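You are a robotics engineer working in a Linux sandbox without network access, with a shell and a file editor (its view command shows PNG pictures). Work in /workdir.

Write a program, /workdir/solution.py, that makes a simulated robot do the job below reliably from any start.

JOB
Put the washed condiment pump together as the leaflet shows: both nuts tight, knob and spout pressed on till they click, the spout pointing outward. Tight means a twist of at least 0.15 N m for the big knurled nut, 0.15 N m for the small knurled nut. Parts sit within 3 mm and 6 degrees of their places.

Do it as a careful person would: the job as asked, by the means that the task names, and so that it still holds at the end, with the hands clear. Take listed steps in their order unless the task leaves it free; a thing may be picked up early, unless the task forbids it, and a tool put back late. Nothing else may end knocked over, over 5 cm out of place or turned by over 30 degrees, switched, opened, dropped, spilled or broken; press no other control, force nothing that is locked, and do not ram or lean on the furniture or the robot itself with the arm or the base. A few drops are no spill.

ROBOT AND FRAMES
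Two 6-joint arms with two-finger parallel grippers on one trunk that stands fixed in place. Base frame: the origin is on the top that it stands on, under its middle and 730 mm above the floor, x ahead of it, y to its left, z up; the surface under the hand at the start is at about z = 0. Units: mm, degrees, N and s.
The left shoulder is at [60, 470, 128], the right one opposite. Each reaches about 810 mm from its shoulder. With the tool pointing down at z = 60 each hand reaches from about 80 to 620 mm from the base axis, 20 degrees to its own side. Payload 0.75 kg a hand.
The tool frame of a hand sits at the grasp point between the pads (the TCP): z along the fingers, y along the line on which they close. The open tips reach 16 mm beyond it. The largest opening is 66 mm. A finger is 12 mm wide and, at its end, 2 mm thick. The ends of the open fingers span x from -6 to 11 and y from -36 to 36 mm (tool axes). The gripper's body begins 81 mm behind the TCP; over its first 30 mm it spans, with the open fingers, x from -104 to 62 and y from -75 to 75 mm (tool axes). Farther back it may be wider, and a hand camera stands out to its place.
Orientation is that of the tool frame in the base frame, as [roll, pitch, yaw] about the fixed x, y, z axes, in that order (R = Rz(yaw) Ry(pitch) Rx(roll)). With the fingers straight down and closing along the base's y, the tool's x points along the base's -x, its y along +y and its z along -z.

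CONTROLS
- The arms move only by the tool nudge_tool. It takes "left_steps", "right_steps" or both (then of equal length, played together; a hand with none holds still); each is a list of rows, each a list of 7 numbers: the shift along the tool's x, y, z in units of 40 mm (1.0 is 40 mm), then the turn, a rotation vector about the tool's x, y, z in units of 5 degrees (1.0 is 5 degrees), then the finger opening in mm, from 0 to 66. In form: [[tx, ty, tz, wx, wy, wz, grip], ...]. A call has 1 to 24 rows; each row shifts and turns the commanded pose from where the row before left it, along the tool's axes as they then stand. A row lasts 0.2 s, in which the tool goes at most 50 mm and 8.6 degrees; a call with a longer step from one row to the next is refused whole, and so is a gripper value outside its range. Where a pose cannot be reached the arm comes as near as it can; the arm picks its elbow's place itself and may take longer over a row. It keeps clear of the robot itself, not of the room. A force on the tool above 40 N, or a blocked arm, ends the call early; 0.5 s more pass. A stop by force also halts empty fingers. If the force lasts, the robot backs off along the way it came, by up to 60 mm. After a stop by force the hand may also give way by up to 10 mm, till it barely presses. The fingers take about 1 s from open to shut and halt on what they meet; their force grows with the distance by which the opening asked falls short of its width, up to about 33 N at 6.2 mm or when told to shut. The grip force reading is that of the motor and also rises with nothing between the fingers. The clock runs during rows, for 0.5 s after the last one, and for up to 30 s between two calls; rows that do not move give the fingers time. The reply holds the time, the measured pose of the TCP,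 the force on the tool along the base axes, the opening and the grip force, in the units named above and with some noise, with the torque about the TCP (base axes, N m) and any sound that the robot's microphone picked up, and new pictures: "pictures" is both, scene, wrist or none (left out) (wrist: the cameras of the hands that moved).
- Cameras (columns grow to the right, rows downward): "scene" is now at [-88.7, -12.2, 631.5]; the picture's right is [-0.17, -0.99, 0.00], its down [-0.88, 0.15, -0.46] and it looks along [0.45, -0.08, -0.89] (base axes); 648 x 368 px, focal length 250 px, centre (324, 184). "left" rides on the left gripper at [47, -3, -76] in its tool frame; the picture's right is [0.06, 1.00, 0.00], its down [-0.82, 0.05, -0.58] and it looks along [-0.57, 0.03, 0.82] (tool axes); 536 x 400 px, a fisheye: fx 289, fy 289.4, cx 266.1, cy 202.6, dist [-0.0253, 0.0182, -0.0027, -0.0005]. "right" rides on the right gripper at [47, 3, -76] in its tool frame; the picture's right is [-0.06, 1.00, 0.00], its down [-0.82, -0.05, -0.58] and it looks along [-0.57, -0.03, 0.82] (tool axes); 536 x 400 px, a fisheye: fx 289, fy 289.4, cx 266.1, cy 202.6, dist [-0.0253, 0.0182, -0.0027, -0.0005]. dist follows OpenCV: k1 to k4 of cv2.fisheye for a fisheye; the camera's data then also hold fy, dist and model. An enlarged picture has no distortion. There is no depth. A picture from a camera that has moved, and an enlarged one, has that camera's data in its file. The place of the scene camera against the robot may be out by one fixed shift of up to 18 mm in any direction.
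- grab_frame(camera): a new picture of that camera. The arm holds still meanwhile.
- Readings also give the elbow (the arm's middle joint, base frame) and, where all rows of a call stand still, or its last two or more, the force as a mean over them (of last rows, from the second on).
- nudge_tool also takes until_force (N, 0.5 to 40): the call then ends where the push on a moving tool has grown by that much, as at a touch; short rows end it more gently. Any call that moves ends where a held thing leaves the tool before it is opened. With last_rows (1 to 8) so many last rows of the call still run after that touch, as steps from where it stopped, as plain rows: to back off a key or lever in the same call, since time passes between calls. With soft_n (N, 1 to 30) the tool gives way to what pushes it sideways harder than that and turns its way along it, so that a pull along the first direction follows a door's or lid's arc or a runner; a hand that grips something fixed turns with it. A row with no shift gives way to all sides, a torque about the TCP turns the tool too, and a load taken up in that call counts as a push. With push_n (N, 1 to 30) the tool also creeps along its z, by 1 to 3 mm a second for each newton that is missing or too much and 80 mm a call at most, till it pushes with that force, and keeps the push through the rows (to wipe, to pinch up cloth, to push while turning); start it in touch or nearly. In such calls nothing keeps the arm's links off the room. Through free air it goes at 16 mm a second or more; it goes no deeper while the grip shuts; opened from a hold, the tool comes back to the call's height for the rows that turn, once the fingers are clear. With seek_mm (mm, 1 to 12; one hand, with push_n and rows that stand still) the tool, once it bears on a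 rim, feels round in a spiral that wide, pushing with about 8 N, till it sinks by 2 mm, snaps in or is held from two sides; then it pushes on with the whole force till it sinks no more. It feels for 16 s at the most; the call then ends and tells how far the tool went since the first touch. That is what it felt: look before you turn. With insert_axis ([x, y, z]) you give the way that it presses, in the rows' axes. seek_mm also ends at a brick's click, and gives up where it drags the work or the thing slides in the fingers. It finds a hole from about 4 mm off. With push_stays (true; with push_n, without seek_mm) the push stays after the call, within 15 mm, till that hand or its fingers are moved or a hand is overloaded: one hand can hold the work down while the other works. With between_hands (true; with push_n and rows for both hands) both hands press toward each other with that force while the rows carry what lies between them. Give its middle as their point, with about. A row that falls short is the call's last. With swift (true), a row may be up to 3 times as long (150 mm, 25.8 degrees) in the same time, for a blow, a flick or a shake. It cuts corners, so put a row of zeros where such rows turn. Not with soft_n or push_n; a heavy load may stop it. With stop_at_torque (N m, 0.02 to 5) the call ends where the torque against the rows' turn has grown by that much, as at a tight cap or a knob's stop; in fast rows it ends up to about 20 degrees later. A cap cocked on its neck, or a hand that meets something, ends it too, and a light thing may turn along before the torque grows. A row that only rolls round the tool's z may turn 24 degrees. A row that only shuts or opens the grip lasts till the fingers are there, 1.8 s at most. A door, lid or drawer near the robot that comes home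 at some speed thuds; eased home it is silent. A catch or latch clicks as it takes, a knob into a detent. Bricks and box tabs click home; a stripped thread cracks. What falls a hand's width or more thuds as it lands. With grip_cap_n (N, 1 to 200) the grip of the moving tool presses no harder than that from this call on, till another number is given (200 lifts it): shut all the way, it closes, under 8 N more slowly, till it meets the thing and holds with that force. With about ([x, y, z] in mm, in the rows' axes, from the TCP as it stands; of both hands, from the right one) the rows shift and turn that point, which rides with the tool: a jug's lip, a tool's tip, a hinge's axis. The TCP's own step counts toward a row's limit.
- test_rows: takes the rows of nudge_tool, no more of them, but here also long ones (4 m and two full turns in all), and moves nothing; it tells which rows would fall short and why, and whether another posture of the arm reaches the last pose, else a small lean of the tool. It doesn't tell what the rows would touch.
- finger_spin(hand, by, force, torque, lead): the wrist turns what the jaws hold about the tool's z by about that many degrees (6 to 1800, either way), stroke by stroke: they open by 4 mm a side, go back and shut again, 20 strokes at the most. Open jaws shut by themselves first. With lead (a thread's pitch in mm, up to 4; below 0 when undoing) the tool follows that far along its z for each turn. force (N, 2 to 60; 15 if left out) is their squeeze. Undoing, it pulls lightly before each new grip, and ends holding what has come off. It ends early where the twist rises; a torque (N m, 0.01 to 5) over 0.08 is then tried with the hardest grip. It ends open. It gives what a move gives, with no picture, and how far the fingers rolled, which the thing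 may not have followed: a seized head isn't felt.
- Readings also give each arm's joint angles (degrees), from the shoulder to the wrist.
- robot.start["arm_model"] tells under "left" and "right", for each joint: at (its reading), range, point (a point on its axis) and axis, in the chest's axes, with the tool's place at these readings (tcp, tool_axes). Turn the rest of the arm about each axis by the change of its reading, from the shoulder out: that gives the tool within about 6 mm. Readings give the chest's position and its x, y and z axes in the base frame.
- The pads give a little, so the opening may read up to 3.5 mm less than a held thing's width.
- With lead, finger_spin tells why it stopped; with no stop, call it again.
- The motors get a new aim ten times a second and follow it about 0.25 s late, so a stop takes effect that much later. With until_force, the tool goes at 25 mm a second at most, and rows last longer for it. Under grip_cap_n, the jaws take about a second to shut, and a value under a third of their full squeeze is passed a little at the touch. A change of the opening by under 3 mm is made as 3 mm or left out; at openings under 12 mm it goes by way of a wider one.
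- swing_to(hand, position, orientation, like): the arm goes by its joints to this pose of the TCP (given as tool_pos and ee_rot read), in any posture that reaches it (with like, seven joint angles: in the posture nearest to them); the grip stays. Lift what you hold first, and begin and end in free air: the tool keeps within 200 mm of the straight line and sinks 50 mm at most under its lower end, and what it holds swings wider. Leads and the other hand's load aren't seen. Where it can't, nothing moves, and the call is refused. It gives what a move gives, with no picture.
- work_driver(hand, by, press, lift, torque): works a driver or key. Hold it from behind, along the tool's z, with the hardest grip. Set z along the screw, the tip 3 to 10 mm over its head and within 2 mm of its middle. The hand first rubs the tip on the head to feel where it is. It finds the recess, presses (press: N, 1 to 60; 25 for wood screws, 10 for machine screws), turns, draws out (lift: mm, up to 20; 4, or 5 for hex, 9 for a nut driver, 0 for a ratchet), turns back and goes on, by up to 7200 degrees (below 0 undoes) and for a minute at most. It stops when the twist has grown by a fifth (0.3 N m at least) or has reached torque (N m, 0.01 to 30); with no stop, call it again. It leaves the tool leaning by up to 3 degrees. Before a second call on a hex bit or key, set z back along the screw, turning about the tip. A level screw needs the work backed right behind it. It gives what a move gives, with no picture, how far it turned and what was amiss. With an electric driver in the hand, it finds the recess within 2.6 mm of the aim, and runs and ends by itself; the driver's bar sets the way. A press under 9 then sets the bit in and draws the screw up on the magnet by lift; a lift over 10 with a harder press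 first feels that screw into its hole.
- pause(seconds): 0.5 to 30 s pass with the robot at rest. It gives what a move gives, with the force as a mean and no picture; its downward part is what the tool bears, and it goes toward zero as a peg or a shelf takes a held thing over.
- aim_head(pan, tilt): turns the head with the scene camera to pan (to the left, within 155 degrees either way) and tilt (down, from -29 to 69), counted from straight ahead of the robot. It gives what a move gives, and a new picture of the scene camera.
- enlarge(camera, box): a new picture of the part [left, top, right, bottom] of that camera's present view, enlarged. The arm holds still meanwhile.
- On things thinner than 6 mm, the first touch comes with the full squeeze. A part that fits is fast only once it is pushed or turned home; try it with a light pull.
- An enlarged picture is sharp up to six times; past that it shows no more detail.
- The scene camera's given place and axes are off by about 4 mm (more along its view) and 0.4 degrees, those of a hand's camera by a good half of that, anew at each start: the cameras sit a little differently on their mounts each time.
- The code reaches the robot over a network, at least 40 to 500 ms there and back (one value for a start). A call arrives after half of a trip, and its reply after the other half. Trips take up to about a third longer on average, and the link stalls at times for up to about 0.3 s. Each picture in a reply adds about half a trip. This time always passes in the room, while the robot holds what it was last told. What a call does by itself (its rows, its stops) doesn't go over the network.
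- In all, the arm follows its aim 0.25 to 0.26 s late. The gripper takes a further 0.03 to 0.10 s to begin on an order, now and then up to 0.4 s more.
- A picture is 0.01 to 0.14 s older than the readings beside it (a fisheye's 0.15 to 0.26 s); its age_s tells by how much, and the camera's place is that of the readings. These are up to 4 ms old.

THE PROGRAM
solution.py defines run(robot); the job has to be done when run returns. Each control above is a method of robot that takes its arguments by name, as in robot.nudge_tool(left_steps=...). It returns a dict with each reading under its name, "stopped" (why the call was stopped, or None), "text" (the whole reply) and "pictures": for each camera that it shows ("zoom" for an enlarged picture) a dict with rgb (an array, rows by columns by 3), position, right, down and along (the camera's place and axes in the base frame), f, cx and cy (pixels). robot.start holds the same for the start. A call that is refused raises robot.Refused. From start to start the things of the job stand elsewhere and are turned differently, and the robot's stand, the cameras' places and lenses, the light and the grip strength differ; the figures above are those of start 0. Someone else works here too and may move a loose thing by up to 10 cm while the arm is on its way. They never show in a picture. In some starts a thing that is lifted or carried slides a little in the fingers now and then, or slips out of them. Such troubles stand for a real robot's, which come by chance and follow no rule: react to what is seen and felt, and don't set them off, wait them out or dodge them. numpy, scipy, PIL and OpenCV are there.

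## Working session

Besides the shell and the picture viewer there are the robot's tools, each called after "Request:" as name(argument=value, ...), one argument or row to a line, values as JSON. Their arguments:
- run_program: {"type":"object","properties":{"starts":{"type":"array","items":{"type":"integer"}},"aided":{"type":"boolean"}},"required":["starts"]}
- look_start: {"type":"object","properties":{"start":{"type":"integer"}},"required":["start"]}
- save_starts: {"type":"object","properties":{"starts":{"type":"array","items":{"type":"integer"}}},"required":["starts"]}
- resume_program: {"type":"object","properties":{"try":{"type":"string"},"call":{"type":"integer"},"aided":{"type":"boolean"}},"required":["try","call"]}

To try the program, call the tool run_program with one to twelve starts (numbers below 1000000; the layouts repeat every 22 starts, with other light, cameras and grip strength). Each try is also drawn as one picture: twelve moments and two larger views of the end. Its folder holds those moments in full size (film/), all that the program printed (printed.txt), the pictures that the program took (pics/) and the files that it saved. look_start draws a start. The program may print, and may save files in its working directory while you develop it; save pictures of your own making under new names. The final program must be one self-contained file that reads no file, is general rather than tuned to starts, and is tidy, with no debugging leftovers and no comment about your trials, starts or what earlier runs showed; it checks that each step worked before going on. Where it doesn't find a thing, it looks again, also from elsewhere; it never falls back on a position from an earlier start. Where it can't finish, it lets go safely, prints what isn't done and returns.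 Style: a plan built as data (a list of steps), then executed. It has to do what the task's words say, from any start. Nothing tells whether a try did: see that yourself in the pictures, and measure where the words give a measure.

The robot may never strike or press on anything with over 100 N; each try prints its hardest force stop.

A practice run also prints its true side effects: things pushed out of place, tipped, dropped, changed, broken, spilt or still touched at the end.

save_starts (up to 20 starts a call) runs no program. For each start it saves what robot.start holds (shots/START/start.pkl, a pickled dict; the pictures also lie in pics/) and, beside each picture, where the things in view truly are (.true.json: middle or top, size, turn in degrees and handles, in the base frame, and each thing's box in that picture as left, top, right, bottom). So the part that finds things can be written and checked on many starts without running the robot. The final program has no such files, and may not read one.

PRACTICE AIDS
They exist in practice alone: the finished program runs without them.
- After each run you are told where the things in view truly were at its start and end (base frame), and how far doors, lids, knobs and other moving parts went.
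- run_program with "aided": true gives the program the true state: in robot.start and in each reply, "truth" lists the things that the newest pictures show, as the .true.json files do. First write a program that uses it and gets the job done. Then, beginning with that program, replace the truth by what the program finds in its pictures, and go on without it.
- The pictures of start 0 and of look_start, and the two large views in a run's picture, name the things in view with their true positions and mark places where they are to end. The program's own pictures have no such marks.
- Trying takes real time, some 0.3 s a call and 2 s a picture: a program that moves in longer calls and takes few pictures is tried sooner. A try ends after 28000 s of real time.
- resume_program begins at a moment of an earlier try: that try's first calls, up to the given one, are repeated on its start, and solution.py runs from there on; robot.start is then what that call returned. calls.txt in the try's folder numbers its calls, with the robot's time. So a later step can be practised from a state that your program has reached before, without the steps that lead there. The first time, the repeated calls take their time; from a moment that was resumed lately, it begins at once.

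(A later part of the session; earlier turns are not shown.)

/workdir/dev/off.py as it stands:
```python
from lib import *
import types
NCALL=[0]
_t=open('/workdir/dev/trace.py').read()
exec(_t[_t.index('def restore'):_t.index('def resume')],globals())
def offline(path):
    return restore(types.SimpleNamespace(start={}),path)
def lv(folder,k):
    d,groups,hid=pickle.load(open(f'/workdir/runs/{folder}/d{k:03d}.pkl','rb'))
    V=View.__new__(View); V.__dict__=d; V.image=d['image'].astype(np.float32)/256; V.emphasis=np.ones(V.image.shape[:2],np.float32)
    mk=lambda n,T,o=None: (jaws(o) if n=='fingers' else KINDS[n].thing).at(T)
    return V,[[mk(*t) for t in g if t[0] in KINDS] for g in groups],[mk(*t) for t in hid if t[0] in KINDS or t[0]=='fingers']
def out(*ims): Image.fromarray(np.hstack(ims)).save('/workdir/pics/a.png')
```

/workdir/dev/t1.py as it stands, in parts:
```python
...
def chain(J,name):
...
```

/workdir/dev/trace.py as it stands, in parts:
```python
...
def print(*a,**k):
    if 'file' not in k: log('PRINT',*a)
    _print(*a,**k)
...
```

```bash
cd /workdir; cat src/80_hands.py; cat dev/trace.py; cat dev/dbg.py; cat dev/show.sh
```

```text
# ---------------------------------------------------------------------------
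# Handling parts.
# ---------------------------------------------------------------------------

Entry = namedtuple("Entry", "on mouth lead side tilts yaw", defaults=[0])
Entry.__doc__ = """A narrow place on a part's way in: its point lead has to meet the point mouth of
another part, and go over it (side 1) or into it (-1). The tilts are tried in turn; with none, the
place is wide enough to go straight through. The part is turned by yaw against the body."""
PARKING = vec(330, 480, 290)
LOOKOUTS = [vec(x, y, 0) for y in (-220, -10, -420, 170) for x in (420, 220)]


class Hands:
    def __init__(self, link, bench):
        self.link, self.bench = link, bench
        self.arms = [Arm(link, "right"), Arm(link, "left")]
        self.main = self.arms[0]
        self.eyes = Eyes(link, bench)
        self.planner = Planner(self.arms, bench)
        self.calibrated = []

    @staticmethod
    def parking(arm):
        return frame(PARKING * (1, np.sign(arm.chain.shoulder[1]), 1), DOWN)

    def wake(self, arm):
        """Raises an arm from wherever it starts and swings it aside."""
        arm.grip = WIDEST
        arm.play([shifted(arm.aim, max(0, PARKING[2] - arm.aim[2, 3]) * Z)])
        arm.swing(self.parking(arm))

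    def park(self, arm):
        if norm(difference(arm.tool, self.parking(arm))[:3]) > 60:
            self.move(arm, self.parking(arm))

    def move(self, arm, T):
        goal = arm.postures(T)
        if np.isnan(goal).any():
            raise Setback("the arm does not reach there")
        arm.anchor()
        arm.follow(self.planner.route(arm, goal))
        arm.anchor()

    def go(self, arm, T):
        """Takes an arm to a pose, with the other one out of its way."""
        self.park(self.arms[arm is self.main])
        if arm not in self.calibrated:
            self.calibrate(arm)
        self.move(arm, T)

    def calibrate(self, arm):
        """Shows the bench to an arm's camera from several sides."""
        side, sure = np.sign(arm.chain.shoulder[1]), False
        tour = (((300, 190, 290), 0, 0), ((330, 130, 250), 80, 0), ((300, 40, 230), 150, 15), ((270, 250, 230), -60, 20))
        for spot, yaw, tilt in tour:
            self.move(arm, frame(vec(*spot) * (1, side, 1), pointing(yaw * -side, -tilt)))
            sure |= arm.calibrate(arm.view(), self.bench.others(), [arm.fingers], (0,) if sure else range(-6, 7, 3))
        if not sure:
            raise Setback(f"the {arm.side} hand's camera does not make out the bench")
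        self.calibrated.append(arm)

    def look_at(self, arm, point, mm, slants=(0,), yaws=every(30)):
        """Takes a hand's camera to so far from a point, at one of these slants from the vertical."""
        if arm.held is None:
            arm.grip = WIDEST
        poses = []
        for yaw, slant, extra in itertools.product(yaws, slants, (0, -12)):
            eye = point + mm * turn(Z * yaw) @ turn(Y * -slant) @ Z
            T = frame(R=pointing(yaw, slant - extra - 20))
            poses.append(shifted(T, eye - apply(T @ arm.mount, 0 * Z)))
        self.go(arm, poses[self.planner.easiest(arm, poses, 8)])

    def hunt(self, names):
        """Looks for lost things: where they last were, from the head, and all over the bench."""
        bench = self.bench
        last = [bench.things[name].middle * (1, 1, 0) for name in bench.lost(names) if name in bench.things]
        for sure, spot in itertools.product((0.5, 0.35), last + [None] + LOOKOUTS):
            if not bench.lost(names):
                return
            if spot is None:
                for arm in self.arms:
                    self.park(arm)
                self.eyes.review(self.eyes.overview()[1], [], bench.lost(names), sure)
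                continue
            try:
                self.look_at(self.main, spot, 290, (10, 25, 40))
            except Setback:
                continue
            self.eyes.review(self.eyes.take_bearings(self.main), self.eyes.hiders(self.main), bench.lost(names), sure)
        if bench.lost(names):
            raise Impasse(f"the {bench.lost(names)[0]} is nowhere to be seen")

    def inspect(self, name):
        """Has the nearer hand take a close look at a loose part."""
        middle = self.bench.things[name].middle
        arm = min(self.arms, key=lambda arm: norm(arm.chain.shoulder - middle))
        self.look_at(arm, middle, 180, (0, 15, 30))
        self.eyes.see(arm, name, 3.0, self.eyes.take_bearings(arm))

    def approach(self, choice):
        """Brings the hand before a part and looks for it there. Returns the pose in which to grasp
        it, or None if it does not lie as was thought."""
        arm, thing = choice.arm, choice.thing
        arm.grip = choice.opening
        self.planner.spent.append(thing.T @ choice.grasp)
        poses = [backed(thing.T @ choice.grasp, mm) for mm in (BACK_OFF, 40, 30)]
        self.go(arm, next((T for T in poses if np.isfinite(arm.postures(T)).all() and arm.own_room(T) > 0), poses[-1]))
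        view = self.eyes.take_bearings(arm)
        self.eyes.review(view, [arm.fingers])
        found = self.eyes.see(arm, thing.name, 2.0, view)
        if thing.name in TWO_FACED and found.axis @ thing.axis < 0:
            found = turned_over(found)
            self.bench.put(found)
        T = carried(thing, found) @ thing.T @ choice.grasp
        change = difference(T, thing.T @ choice.grasp)
        if norm(change[:3]) < 7 and norm(change[3:]) < 8:
            return T
        self.planner.spent.pop()
        return None

    def pick(self, choice, T):
        """Takes a part up, with the tool in this pose."""
        arm, name = choice.arm, choice.thing.name
        arm.glide(backed(T, 14))
        self.eyes.take_bearings(arm)
        T = carried(self.bench.things[name], self.eyes.see(arm, name, 1.0)) @ T
        arm.glide(backed(T, 3), 5)
        arm.settle(T, mm=0.8, tries=3)
        arm.set_grip(0)
        if not -4 < arm.width - choice.width < 3:
            arm.set_grip(choice.opening)
            self.bench.doubted.add(name)
            raise Setback(f"the fingers did not close on the {name}")
        centring = frame(-Y * apply(inverse(arm.tool) @ T, PINCH)[1])
        arm.held = self.bench.things.pop(name).moved(centring @ inverse(arm.tool))
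        arm.glide(shifted(arm.tool, 25 * Z))
        self.eyes.see_load(arm, fresh=True)

    @staticmethod
    def tool_for(arm, goal, lead=0 * Z, tool=None):
        """The tool's pose that brings the held part's point lead to a pose."""
        tool = arm.tool if tool is None else tool
        load = arm.held.moved(tool)
        R = goal[:3, :3] @ load.T[:3, :3].T if load.name in UNSYMMETRIC else turn_onto(load.axis, goal[:3, 2])
        return frame(goal[:3, 3] + R @ (tool[:3, 3] - apply(load.T, lead)), R @ tool[:3, :3])

    def let_go(self, arm, opening):
        load, arm.held = arm.load, None
        self.bench.put(load)
        arm.set_grip(opening)
        arm.back_off(BACK_OFF)

    def put_down(self, choice, look=True):
        arm = choice.arm
        self.go(arm, shifted(self.tool_for(arm, choice.goal, tool=choice.goal @ choice.grasp), 25 * Z))
        self.eyes.take_bearings(arm)
        if look:
            self.eyes.see_load(arm)
        T = self.tool_for(arm, choice.goal)
        arm.glide(shifted(T, 4 * Z))
        arm.glide(shifted(T, -1 * Z), 2.5, learn=0)
        self.let_go(arm, choice.opening)

    def set_aside(self, arm):
        """Lays what an arm holds on a free spot of the table."""
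        choice = self.planner.carry(arm, [shifted(rest.T, 3 * Z) for rest in self.planner.rests(arm.held)], 6)
        if choice is NO_CHOICE:
            raise Setback(f"there is no room to set the {arm.held.name} down")
        self.put_down(choice, look=False)

    def withdraw(self, arm):
        """Lifts a hand clear of what it was at, and finds out whether it has lost its load."""
        if arm.held is None and arm.width > 5:
            arm.set_grip(max(arm.grip, arm.width + 10 * (arm.grip == 0)))
        else:
            arm.rest()
        if arm.held is not None and arm.width < 5:
            load, arm.held = arm.load, None
            self.bench.put(resting(load, KINDS[load.name].steady[0], load.middle * (1, 1, 0)))
            self.bench.doubted.add(load.name)
        own = np.concatenate([thing.beads() for thing in self.eyes.hiders(arm)])
        beads = self.bench.beads()
        near = beads[cKDTree(own[:, :2]).query(beads[:, :2])[0] < 20]
        rise = near[:, 2].max(initial=BOARD_TOP) + 15 - own[:, 2].min()
        if rise > 0 and arm.held is None:
            arm.back_off(min(rise, BACK_OFF))
        elif rise > 0:
            arm.glide(shifted(arm.tool, rise * Z), learn=0)

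    def mouth(self, entry):
        """Where and how turned a part has to enter."""
        body = self.bench.things["body"].T
        return frame(apply(self.bench.things[entry.on].T, entry.mouth), body[:3, :3] @ turn(Z * entry.yaw))

    def offset(self, arm, entry):
        return apply(arm.load.T, entry.lead) - self.mouth(entry)[:3, 3]

    def look_in(self, arm, entry, lean=0.3):
        """Finds the pump and the held part in one picture."""
        view = self.eyes.see_pump(arm)
        if entry.on != "body":
            self.eyes.see_fitted(arm, view, entry.on, spread(0.1, 0.1, 0.1, lean, lean, 0.01))
        self.eyes.see_load(arm, view)
        return view

    def over(self, arm, entry, height, aside=0.0, tilt=0.0):
        """The tool's pose with the held part over a mouth, and set off and dipped toward the camera."""
        mouth, near = self.mouth(entry), unit(arm.tool[:3, 0] * (1, 1, 0))
        goal = frame(mouth[:3, 3] + height * Z + aside * near, turn(np.cross(Z, near) * tilt) @ mouth[:3, :3])
        return self.tool_for(arm, goal, entry.lead)

    def enter(self, arm, entry):
        """Gets the held part past a narrow place. Tilted, its low edge passes the rim first, is drawn
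        against it, and so leads the rest in."""
        swivel = 0.6 if arm.held.name == "cover plate" else 0.1
        if not entry.tilts:
            self.look_in(arm, entry)
            arm.glide(self.over(arm, entry, 3), 5)
            arm.settle(self.over(arm, entry, 0), apply(arm.held.T, entry.lead), 1.2, swivel)
            return
        side_on = unit(arm.camera_at(arm.q)[:3, 3] - apply(arm.load.T, entry.lead))[2] < SIDE_ON
        for attempt, tilt in zip(range(9), itertools.cycle(entry.tilts)):
            aside = min(1.3 + side_on + 0.3 * attempt, 3) * entry.side * bool(tilt)
            arm.glide(self.over(arm, entry, 9, aside, tilt), 6)
            self.look_in(arm, entry)
            hover = self.over(arm, entry, 4, aside, tilt)
            arm.glide(hover, 2)
            arm.settle(hover, apply(arm.held.T, entry.lead), 0.7, swivel, 2)
            way = ((-1.5, aside, tilt), (-2.5, -0.8 * aside, tilt), (-4, -0.3 * aside, 0), (-5.5, 0, 0))
            arm.trace([self.over(arm, entry, *stage) for stage in way], 4 if tilt else 2)
            view = self.look_in(arm, entry)
            offset = self.offset(arm, entry)
            if offset[2] < -2.2 and norm(offset[:2]) < 2.5:
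                return
            self.eyes.see_touching(arm, view, entry.lead, self.mouth(entry)[2, 3])
        raise Setback(f"the {arm.held.name} does not go in")
import inspect
def trace(cls,name,after):
    f=getattr(cls,name)
    def g(self,*a,**k):
        try: r=f(self,*a,**k)
        except Setback as e:
            if not hasattr(e,'logged'): e.logged=1; log('SETBACK in',name,e)
            raise
        after(self,r,*a,**k); return r
    setattr(cls,name,g)
def caller(n=2): return sys._getframe(n).f_code.co_name
_refit=refit
def refit(thing,view,pivot,doubt,hiders,anew=False):
    r=_refit(thing,view,pivot,doubt,hiders,anew); who=caller()
    if who=='moved':
        if sys._getframe(1).f_locals['slide'] or sys._getframe(1).f_locals['swing']: return r
        who='see_load'
    if who=='<genexpr>': return r
    log(' ',who,thing.name,'%.2f'%r[1],difference(r[0].T,thing.T),snap(view,[[r[0]],[h for h in hiders if h.name=='fingers']],who+'_'+thing.name,hiders,r[1]<.6))
    return r
_sight=sight
def sight(things,view,pivot,doubt,hiders=(),rolls=(0,)):
    F=_sight(things,view,pivot,doubt,hiders,rolls); who=caller()
    if who=='within': PUMPS.append(F)
    if who=='calibrate':
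        log('  cal %.2f'%F.share,F.count,difference(inverse(F.move)@view.T,view.T),snap(view,[[t.moved(F.move) for t in things],hiders],'cal',hiders) if F.share<.55 else '')
    return F
PUMPS=[]
_see_pump=Eyes.see_pump
def see_pump(self,arm,mm=1.0):
    PUMPS.clear(); T=self.bench.things['body'].T@frame(100*Z)
    try: view=_see_pump(self,arm,mm)
    except Setback: log('  pump LOST',['%.2f'%F.share for F in PUMPS]); raise
    best=max(F.share for F in PUMPS); hid=self.hiders(arm)
    log('  pump %.2f'%PUMPS[0].share,'(%.2f)'%best if len(PUMPS)>1 else '',PUMPS[0].count,difference(self.bench.things['body'].T@frame(100*Z),T),snap(view,[self.bench.pump,hid],'pump',hid,best<.55 or caller()=='is_down_the_bore'))
    return view
Eyes.see_pump=see_pump
_see_fitted=Eyes.see_fitted
def see_fitted(self,arm,view,name,doubt):
    old=self.bench.things[name]; r=_see_fitted(self,arm,view,name,doubt); new=self.bench.things[name]
    if caller()!='see_plate':
        hid=self.hiders(arm)+self.bench.others(name); a=view.agreement([new],hid)
        log('  see_fitted',name,'%.2f'%a,r,difference(new.T,old.T),snap(view,[[new],[arm.fingers]],'fitted_'+name,hid,a<.6))
    return r
Eyes.see_fitted=see_fitted
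_see_load=Eyes.see_load
def see_load(self,arm,*a,**k):
    old=arm.load; _see_load(self,arm,*a,**k); d=difference(arm.load.T,old.T)
    if norm(d[:3])>2 or norm(d[3:])>4: log('  LOAD MOVED',old.name,d)
Eyes.see_load=see_load
_find=Search.find
def find(self,kinds,sure):
    t=time.process_time(); r=_find(self,kinds,sure); self.explain; out=[]
    for x in r: out.append('%s%s %s tilt %.0f a%.2f'%(x.name,'',x.middle.round(0),angle_between(x.axis,Z),self.view.agreement([x],self.hiders+self.bench.others(x.name,*BOARDS))))
    log('FIND',[k.thing.name for k in kinds] if len(kinds)<4 else len(kinds),sure,'%.0fs'%(time.process_time()-t),'->','; '.join(out),snap(self.view,[r,self.bench.others(*[x.name for x in r])],'find',self.hiders,len(r)<len(kinds)<4) if len(kinds)!=8 else ''); return r
Search.find=find
trace(Arm,'inch',lambda self,r,T,point=PAD,*a,**k: log('    inch miss',apply(self.tool,point)-apply(T,point),difference(self.tool,T)[3:],'F',self.reading('ft_force')))
trace(Arm,'glide',lambda self,r,T,*a,**k: log('    glide miss',difference(self.tool,T),'F',self.reading('ft_force')))
trace(Arm,'set_grip',lambda self,r,o,**k: log('    grip',o,self.width,self.reading('gripper_force')))
trace(Arm,'roll',lambda self,r,d,*a,**k: log('    roll %.0f'%d,r,'j6 %.1f'%self.q[5],self.reading('moment'),self.reading('ft_force')))
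trace(Arm,'bear_down',lambda self,r,q,n: log('    bear',n,difference(self.tool,self.pose_at(q)),self.reading('ft_force')))
trace(Hands,'move',lambda self,r,arm,T,*a: log('go',arm.side,arm.q.round(0),'miss',difference(arm.tool,T),'lag',arm.lag))
trace(Hands,'look_in',lambda self,r,arm,entry,*k: log('OFFSET',self.offset(arm,entry),'lean %.1f'%angle_between(arm.load.axis,Z)))
trace(Hands,'withdraw',lambda self,r,arm: log('WITHDRAWN',arm.side,arm.held and arm.held.name))
trace(Hands,'set_aside',lambda self,r,arm: log('SET ASIDE'))
trace(Job,'misfit',lambda self,r,name,h: log('MISFIT',name,r,'body',self.bench.things['body'].T[:2,3],'%.1f'%bearing(self.bench.things['body'].T[:3,0])))
def _plan(self,r,name,*a): c,d=r; log('NO PLAN',name,self.lenience) if c is NO_CHOICE else log('PLAN',name,'direct' if d else 'relay',c.arm.side,'cost %.1f'%c.cost,'open',c.opening,'tilt',-np.degrees(np.arctan2(c.grasp[2,0],-c.grasp[2,2])).round(),c.arm.postures(c.thing.T@c.grasp).round(0),c.arm.postures(c.goal@c.grasp).round(0),c.thing.middle.round(0),c.goal[:3,3].round(0))
trace(Planner,'plan',_plan)
trace(Arm,'swing',lambda self,r,T,**k: log('SWING',self.side,difference(self.read_pose,T),self.chain.pose(self.q+self.lag)[:3,3]-T[:3,3]))
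trace(Arm,'may_follow',lambda self,r,p: r or log('FALLS SHORT',p[-1].round(0),'%.0f'%self.own_room(self.chain.pose(p[-1]))))
_print=print
def print(*a,**k):
    if 'file' not in k: log('PRINT',*a)
    _print(*a,**k)
_carry=Job.carry_out
def carry_out(self,step):
    k=PLAN.index(step); save(k,self); import resource; log('STEP',k,step.words,'robot %.0f s'%self.link.now['time_s'],'cpu %.0f'%time.process_time(),'MB',resource.getrusage(0).ru_maxrss//1024)
    try: _carry(self,step)
    except (Setback,Impasse): raise
    except Exception:
        import traceback; log('CRASH',traceback.format_exc()); raise
Job.carry_out=carry_out
trace(Job,'recover',lambda self,r,keep: save('r%d'%NCALL[0],self))

def save(tag,J):
    pk=lambda t: None if t is None else (t.name,t.T,t.doubt); H=J.hands; B=J.bench
    d=dict(arms=[{k:(pk(v) if k=='held' else v) for k,v in a.__dict__.items() if k!='link'} for a in H.arms],things=[pk(t) for t in B.others()],doubted=B.doubted,head=H.eyes.head,
           fitted=B.fitted,clutter=B.clutter,cal=[H.arms.index(a) for a in H.calibrated],n=NCALL[0],now={k:v for k,v in H.link.now.items() if k not in('pictures','truth')},snaps=(J.link.snaps,J.snaps_before))
    for a in d['arms']:
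        a['chain']=a['chain'].__dict__; a['lens']=dict(a['lens'].__dict__,image=None,emphasis=None)
    pickle.dump(d,open('state_%s.pkl'%tag,'wb'))
def restore(robot,path):
    d=pickle.load(open('/workdir/runs/'+path,'rb')); NCALL[0]=d['n']
    def mk(t):
        if t is None: return None
        x=KINDS[t[0]].thing.at(frame(t[1][:3,3],Rotation.from_matrix(t[1][:3,:3]).as_matrix())); x.doubt=t[2]; return x
    link=Link(robot); link.now={**d['now'],**robot.start}; B=Bench(); B.things={t[0]:mk(t) for t in d['things']}; B.fitted=d['fitted']; B.clutter=d['clutter']; B.doubted=d['doubted']
    H=Hands.__new__(Hands); H.link=link; H.bench=B; H.arms=[]
    for a in d['arms']:
        A=Arm.__new__(Arm); A.__dict__=dict(a,link=link); A.chain=Chain.__new__(Chain); A.chain.__dict__=a['chain']; A.lens=View.__new__(View); A.lens.__dict__=a['lens']
        A.held=mk(a['held']); H.arms.append(A)
    H.main=H.arms[0]; H.eyes=Eyes(link,B); H.eyes.head=d['head']; H.planner=Planner(H.arms,B); H.calibrated=[H.arms[i] for i in d['cal']]
    J=Job.__new__(Job); J.link=link; J.bench=B; J.hands=H; J.arm=H.main; J.eyes=H.eyes; J.planner=H.planner; link.snaps,J.snaps_before=d['snaps']
    return J
def resume(robot,folder,tag,first,last=99):
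    J=restore(robot,'%s/state_%s.pkl'%(folder,tag))
    for step in PLAN[first:last+1]:
        try: J.carry_out(step)
        except Impasse as e: log('IMPASSE',e); J.give_up(); return
import pickle, time, sys, os
from PIL import Image
np.set_printoptions(precision=2,suppress=True,linewidth=200)
LOG=open('log.txt','a'); T0=time.time(); NCALL=[0]; NPIC=[0]
def log(*a): print('[%d %.0fs]'%(NCALL[0],time.time()-T0),*a,file=LOG,flush=True)
_call=Link.__call__
def _logged(self,control,**k):
    r=_call(self,control,**k); NCALL[0]+=1
    if r.get('stopped'): log('STOPPED',control,r['stopped'])
    for line in r['text'].split('\n'):
        if not line.startswith(('left','right','chest','head pan','time_s')) and 'times; it has' not in line and line.strip(): log('TEXT',control,line)
    return r
Link.__call__=_logged
def snap(view,groups,tag,hiders=(),keep=True):
    im=np.clip(view.image,0,255).astype(np.uint8).copy()
    for things,color in zip(groups,[(255,0,255),(0,255,0),(255,255,0)]):
        if not things: continue
        for p in view.outline(things,[h for h in hiders if h not in things],6.0)[1]:
            cv2.circle(im,(int(p[0]*16),int(p[1]*16)),14,color,-1,cv2.LINE_AA,4)
    NPIC[0]+=1; name='d%03d_%s.jpg'%(NPIC[0],tag.replace(' ','_')); Image.fromarray(im).save(name,quality=88)
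    if not keep: return name
    d=dict(view.__dict__,fields={},emphasis=None); d['image']=np.clip(view.image*256,0,65535).astype(np.uint16)
    pickle.dump((d,[[(t.name,t.T) for t in g] for g in groups],[(t.name,t.T,getattr(t,'opening',None)) for t in hiders]),open(name[:4]+'.pkl','wb')); return name

_jaws=jaws
def jaws(o):
    t=_jaws(o); t.opening=o; return t
#!/bin/bash
# show.sh 046 1 [extra -v regex]   (quiet lines dropped unless V=1)
F='inch miss|    held|TEXT|  cal 0.[5-9]|  pump 0.[5-9]|see_load.* 0.[7-9]|close_look.* 0.[7-9]|see_fitted plunger'
[ -n "$V" ] && F=zzzz
grep -v 'grab_frame taken' /workdir/runs/$1_start$2/log.txt | grep -vE "$F|${3:-zzzz}" | sed -E 's/ +/ /g; s/\[ /[/g; s/ \]/]/g; s/^\[([0-9]+) [0-9]+s\]/\1/; s/_[a-z_]*\.jpg//' | cut -c1-${W:-170}
```

```bash
cd /workdir; export OMP_NUM_THREADS=1 OPENBLAS_NUM_THREADS=1; cat > dev/t60.py <<'E'
from off import *
J=offline('057_start40/state_10.pkl')
print(J.arm.chain.low,J.arm.chain.high)
E
python dev/t60.py; for s in 40 23 36; do V=1 dev/show.sh 057 $s | grep -E 'roll|bear|STEP [68]' | head -50; done; ls runs | tail -20
```

```text
[-175. -104.    2. -175. -105. -175.] [175.  70. 178. 175. 126. 175.]
211 STEP 6 tighten the small nut robot 500 s cpu 115 MB 440
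219 roll -155 False j6 -139.6 [-0.13 0.02 0.] [0.3 1. -0.3]
224 bear 8 [-0.01 -0.01 -0.12 0.03 -0.03 -0.] [3.3 3.3 5.8]
225 roll 280 False j6 139.8 [-0.15 0.1 0.03] [1.5 2.5 1.]
228 roll -280 False j6 -140.1 [-0.12 0.01 0.02] [1. 0.5 -0.7]
232 bear 8 [0. -0. -0.09 -0.01 0.01 -0.] [-0.4 0.3 4.3]
233 roll 280 False j6 139.3 [0.05 0.09 0.04] [2.8 2.4 3.2]
236 roll -279 False j6 -139.8 [0.12 -0.08 -0.02] [-2.4 -1.1 -1.]
239 bear 8 [-0.01 0.01 -0.09 0.02 0.03 -0.02] [-0.1 -0.6 4.7]
240 roll 280 False j6 139.7 [0.1 0.24 0.] [1.8 1.9 0.9]
243 roll -280 False j6 -139.7 [-0.06 0.15 -0.03] [1.3 0.8 0.2]
247 bear 8 [0. -0. -0.09 -0.01 0.01 -0.] [-0.7 -0.5 4.5]
249 roll 280 True j6 114.0 [-0.14 -0.05 -0.23] [-1. 0.1 0.1]
250 bear 20 [-0.03 0.08 -0.42 -0.02 -0.03 0.72] [1.4 2.3 20.8]
251 roll 2 False j6 113.5 [0.03 0.15 0.15] [1.2 0.7 17.7]
252 roll 2 False j6 114.9 [-0.02 0.14 0.23] [1.5 0.3 18.6]
253 roll 2 False j6 116.6 [0.13 -0.03 0.32] [0.9 0.5 17.2]
303 STEP 8 tighten the big nut robot 667 s cpu 129 MB 440
310 roll -11 False j6 -139.5 [-0.08 0.15 -0.01] [1.7 1.3 -1.3]
313 bear 8 [-0. 0.09 -0.1 0. 0. 0.] [2. 4. 10.5]
314 roll 280 False j6 139.5 [-0.04 0. -0.03] [3. 2.3 5.9]
317 roll -280 False j6 -139.6 [-0.03 -0.06 0.] [0. 0.1 -0.5]
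321 bear 8 [0.08 0.01 -0.11 0.1 0.01 0.17] [2.8 3. 10.2]
322 roll 280 False j6 139.5 [-0.08 0.18 0.02] [2.8 2.5 2.5]
325 roll -279 False j6 -139.7 [0.16 -0.06 -0.02] [-1.1 -1. -1.7]
329 bear 8 [0. 0. -0.09 -0.01 0. -0.] [1.5 2. 4.9]
330 roll 280 False j6 139.6 [0.03 -0.05 -0.02] [3.6 2.7 4.5]
333 roll -280 False j6 -139.8 [-0.11 0.17 -0.03] [4. 4.3 0.6]
337 bear 8 [-0.09 0.1 -0.11 0.02 -0.01 0.01] [3.3 3.8 7.3]
339 roll 280 True j6 130.3 [0. -0.29 -0.18] [-1.2 -0.7 1.7]
340 bear 20 [-0.28 0.5 -0.9 0.1 0.04 0.3] [0.6 2.5 20.3]
341 roll 2 False j6 131.5 [0.05 -0.07 -0.1] [1. -0.7 16.6]
342 roll 2 False j6 133.3 [-0.08 0.03 -0.11] [2.8 2.1 15.9]
343 roll 2 False j6 135.3 [0.25 -0.28 -0.12] [1.3 0.8 12.6]
344 roll 2 False j6 136.2 [-0.1 0. 0.06] [4.3 4.2 14.5]
345 roll 2 False j6 137.7 [0.15 0.05 0.17] [2.9 2.5 12.5]
346 roll 2 False j6 139.0 [0.08 -0.29 0.26] [1.4 1.5 12.6]
347 roll 2 False j6 140.7 [0.12 -0.32 0.3] [0.8 1.7 13.1]
348 roll 2 False j6 142.5 [0.05 -0.31 0.31] [1.1 2.2 13.6]
433 bear 6 [-0.37 -1.09 -0.76 -0.26 0.07 -0.15] [0.4 0.5 1.9]
434 bear 9 [-0.27 -0.98 -1.16 -0.28 0.13 -0.16] [-3.9 -2.1 5.1]
435 bear 12 [-0.17 -0.88 -1.27 -0.25 0.1 -0.16] [1. 1.1 11.3]
436 bear 15 [0.13 -0.96 -1.16 -0.22 0.04 -0.17] [-1.1 -0.2 12.3]
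437 bear 18 [0.11 -0.95 -1.26 -0.19 0.11 -0.2] [-0.6 -0.5 13.7]
438 bear 21 [0.11 -0.86 -1.35 -0.18 0.12 -0.19] [1.3 0.8 21.]
439 bear 24 [0.03 -0.85 -1.37 -0.16 0.1 -0.19] [0.2 -0.9 20.7]
440 bear 27 [-0.09 -0.75 -1.54 -0.16 0.17 -0.2] [0. 0.9 23.3]
441 bear 30 [0.03 -0.96 -2.53 -0.18 0.26 -0.28] [3.4 2.3 29.3]
442 bear 3 [0.03 -1.05 -2.16 -0.16 0.24 -0.28] [0.9 0.8 0.4]
553 bear 6 [0.17 -0.04 0.21 -0.12 0.08 0.05] [4.6 4.8 10.]
219 STEP 6 tighten the small nut robot 366 s cpu 111 MB 433
225 roll -226 False j6 -139.6 [-0.16 0.11 -0.04] [2.9 3.7 0.6]
229 bear 8 [0. -0.09 -0.09 -0.01 0.01 -0.] [2.9 3.9 5.8]
230 roll 280 False j6 140.0 [0.29 0.02 0.02] [-1.1 -1.5 4.2]
233 roll -280 False j6 -139.5 [0.07 -0.02 -0.02] [-0.9 0.1 -0.7]
236 bear 8 [-0.01 0.01 0. -0.03 -0.05 0.03] [0. 2.1 7.2]
237 roll 280 False j6 139.8 [0.16 0.02 0.04] [-0.6 -0.1 0.6]
240 roll -280 False j6 -139.6 [-0.06 0.06 -0.02] [0. -1.2 -0.5]
245 bear 8 [0.09 -0. 0. 0. -0.01 -0.] [1.5 0.7 3.6]
246 roll 280 False j6 139.9 [0.04 0.14 0.04] [4.6 4.4 5.3]
249 roll -280 False j6 -139.5 [0.11 0.04 -0.01] [-0.3 0.1 -0.5]
252 bear 8 [0.09 -0.03 -0.01 -0. -0.05 0.01] [0.9 0.8 7.4]
254 roll 280 True j6 111.4 [-0.17 0.07 -0.18] [1.4 2. 1.4]
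255 bear 20 [-0.1 -0.1 -0.7 -0.08 0.08 1.4] [-0.2 -0.3 18.8]
256 roll 2 False j6 110.6 [-0.02 0.11 0.19] [1.3 2.6 19.2]
257 roll 2 False j6 111.9 [-0.04 0.09 0.34] [0.8 -0.1 18.1]
313 STEP 8 tighten the big nut robot 501 s cpu 123 MB 433
318 roll -141 False j6 -139.6 [-0.12 0.11 -0.01] [0.5 2.4 0.]
322 bear 8 [0. -0.11 -0.21 0.03 -0. 0.04] [1.6 3.2 6.9]
323 roll 280 False j6 139.7 [-0.15 0.42 0.04] [2.6 4.8 0.8]
326 roll -280 False j6 -139.4 [-0.13 0.16 -0.01] [2.1 3.1 0.8]
331 bear 8 [0.01 -0.1 -0. -0. 0.02 -0.06] [2.2 3. 7.9]
332 roll 280 False j6 140.4 [-0.11 0.36 0.05] [2.8 3.5 1.5]
335 roll -280 False j6 -139.4 [-0.07 0.1 -0.05] [1.7 2.7 0.5]
339 bear 8 [0.02 0.01 0.01 -0.01 -0.07 0.03] [0.6 0.8 7.7]
340 roll 280 False j6 140.3 [0.01 0.09 0.07] [2.8 4.2 -0.7]
343 roll -280 False j6 -139.7 [-0.01 0.03 -0.02] [1.3 2.1 -0.2]
347 bear 8 [0.01 0.01 -0.01 0.03 -0.02 0.] [1.3 3.5 12.2]
349 roll 280 True j6 130.5 [-0.1 0.08 -0.12] [-0.1 3. 0.]
350 bear 20 [-0.03 0.07 -2.23 -0.35 -0.06 2.] [1. 1.4 15.4]
351 roll 2 False j6 128.8 [-0.06 0.1 0.41] [2. 3.3 18.1]
592 bear 6 [-0.59 -1.71 -1.09 -0.05 -0.01 0.06] [0.4 1.2 3.]
593 bear 9 [-0.58 -1.69 -1.21 -0.08 0.01 0.06] [-2.2 -3. 4.2]
594 bear 12 [-0.58 -1.71 -1.23 -0.25 0.09 0.07] [-0.1 -1.3 7.3]
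595 bear 15 [-0.59 -1.8 -1.32 -0.25 0.13 0.05] [-0.5 -1.4 10.8]
596 bear 18 [-0.58 -1.81 -1.33 -0.3 0.08 0.08] [-1.6 -2. 14.4]
597 bear 21 [-0.58 -1.81 -1.43 -0.31 0.08 0.08] [1. 1.6 18.5]
598 bear 24 [-0.58 -1.72 -1.43 -0.3 0.08 0.08] [-0.8 -2.5 19.9]
599 bear 27 [-0.58 -1.82 -1.52 -0.31 0.09 0.08] [-1.1 -1.4 20.8]
600 bear 30 [-0.37 -1.73 -2.35 -0.36 0.02 0.1] [0.5 0.5 27.9]
601 bear 3 [-0.35 -1.64 -2.25 -0.16 0.25 0.08] [3.2 5. 2.4]
690 bear 6 [1.04 1.11 0.25 0.01 0.19 0.01] [2.4 4. 8.5]
691 bear 9 [0.85 0.82 0.15 0.08 0.1 0.02] [1.4 2. 8.1]
692 bear 12 [0.56 0.33 0.16 0.03 0.08 0.03] [1.1 2.5 10.1]
693 bear 15 [0.15 -0.18 0.07 0.08 -0.07 0.07] [1.2 1.6 14.8]
694 bear 18 [0.04 -0.59 -0.93 0.08 -0.07 0.06] [2.4 2.5 17.4]
695 bear 3 [-1.24 -1.49 -0.55 -0.26 0.17 0.1] [-1.7 -0.8 0.]
182 STEP 6 tighten the small nut robot 309 s cpu 75 MB 423
187 roll -207 False j6 -139.6 [0.16 -0.12 -0.05] [0.8 0.7 -1.4]
191 bear 8 [-0.01 0.01 0. -0.01 -0.01 -0.04] [-0.7 -1.4 4.3]
192 roll 280 False j6 140.0 [0.02 -0.11 0.07] [-0.3 0.2 2.]
195 roll -280 False j6 -139.6 [-0.13 0.16 0.05] [2.9 1.8 1.]
199 bear 8 [-0.09 0. -0.1 -0.01 0.01 0.] [-1.1 -0.3 3.5]
200 roll 280 False j6 140.2 [0.18 -0.25 0.04] [1. 0. 2.1]
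203 roll -280 False j6 -139.8 [0.05 -0.15 0.01] [0.1 -0.8 -0.3]
209 bear 8 [0.02 -0.01 -0.02 0.08 0.02 0.02] [2.4 0.1 6.3]
210 roll 280 False j6 140.0 [0.02 -0.24 0.03] [0.1 -0.1 1.2]
213 roll -280 False j6 -139.8 [-0.01 0.01 -0.01] [-0.1 -0.5 -1.]
216 bear 8 [-0.02 -0.02 -0.1 0.01 -0.01 -0.] [1.6 1.9 5.7]
218 roll 280 True j6 119.7 [-0.19 0.2 -0.18] [1. 0.6 1.8]
219 bear 20 [0. 0.01 -0.3 0.04 0. 0.49] [2.4 3.7 20.6]
220 roll 2 False j6 119.6 [-0.07 0.1 0.09] [2.6 2.8 20.]
221 roll 2 False j6 120.8 [-0.1 0.07 0.25] [2.4 2.7 19.2]
222 roll 2 False j6 122.2 [-0.02 -0.2 0.3] [1.9 1.5 16.5]
223 roll 2 False j6 124.3 [0.21 -0.3 0.28] [-0.4 -0.3 15.]
224 roll 2 False j6 125.7 [-0.01 -0.22 0.41] [1.8 2.1 15.1]
262 STEP 8 tighten the big nut robot 446 s cpu 87 MB 423
268 roll -155 False j6 -139.6 [0.11 -0.03 -0.01] [-0.2 -1.1 -0.5]
272 bear 8 [-0.01 -0.01 -0.12 0.03 -0.03 0.] [1.8 2.6 8.2]
273 roll 280 False j6 139.9 [-0.03 -0.03 0.02] [2.7 2.3 5.4]
276 roll -280 False j6 -140.1 [-0.14 0.01 0.02] [2.8 3.6 0.1]
281 bear 8 [0. -0. -0.1 -0.01 0. 0.] [-0.5 -1.5 6.3]
282 roll 280 False j6 139.4 [0.04 -0.13 0.04] [-0.4 0.2 2.3]
285 roll -280 False j6 -139.7 [-0.16 0.09 0.04] [1.6 3.2 0.4]
288 bear 8 [0. -0. -0.1 -0.01 0. 0.] [1.1 2.1 6.5]
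289 roll 280 False j6 139.6 [0.05 -0.19 0.03] [1.9 3. 5.1]
292 roll -280 False j6 -139.9 [-0.05 -0.01 0.03] [0.1 0.9 -0.4]
296 bear 8 [-0.02 -0.02 -0.1 0.01 -0.01 -0.] [3.2 3.3 10.7]
298 roll 280 True j6 114.0 [-0.14 0.1 -0.08] [1.1 1.3 -0.3]
299 bear 20 [-0.19 0.09 -1. 0.06 -0.06 0.12] [5.6 5.9 20.3]
300 roll 2 False j6 114.1 [0.09 -0.07 0.09] [1.2 2.1 17.9]
301 roll 2 False j6 116.0 [0.2 -0.14 0.16] [-0.3 -0.4 16.8]
302 roll 2 False j6 118.0 [0.17 -0.13 0.14] [-0.3 0.5 18.2]
303 roll 2 False j6 119.8 [0.2 -0.15 0.2] [-0.5 0.6 17.3]
304 roll 2 False j6 121.3 [0.31 -0.26 0.24] [-0.3 -0.3 16.8]
305 roll 2 False j6 122.9 [0.24 -0.27 0.36] [-1. 0.1 16.1]
425 roll -81 False j6 -69.2 [0.15 -0.09 -0.03] [-0.7 -0.7 0.5]
435 bear 6 [-0.04 0.14 -0.78 -0.5 0.29 0.21] [3. 3.1 7.1]
436 bear 9 [-0.04 0.22 -0.81 -0.23 0.15 0.13] [1.2 0.1 8.8]
437 bear 12 [-0.03 0.23 -0.79 -0.22 0.13 0.13] [4.4 3.7 11.7]
438 bear 15 [-0.04 0.23 -0.91 -0.19 0.09 0.13] [0.9 1.7 13.5]
439 bear 18 [-0.04 0.23 -1.01 -0.19 0.1 0.13] [-1.1 -1.2 14.]
440 bear 21 [-0.15 0.11 -1.01 -0.16 0.06 0.13] [3.2 3.3 19.6]
441 bear 24 [-0.15 0.11 -1.11 -0.16 0.06 0.13] [3.1 2.8 22.7]
442 bear 27 [-0.24 0.3 -2.39 -0.2 0.12 0.15] [-1.6 -1.5 19.7]
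443 bear 3 [-0.16 0.22 -2.11 -0.13 0.15 0.21] [0.8 1.5 0.]
534 bear 6 [-0.25 0.45 0.23 -0.17 0.07 -0.03] [4. 4. 8.]
053_start24
053_start29
053_start47
053_start53
054_start14
055_start14
056_start14
057_start22
057_start23
057_start26
057_start27
057_start30
057_start33
057_start34
057_start35
057_start36
057_start37
057_start38
057_start40
058_start40
```

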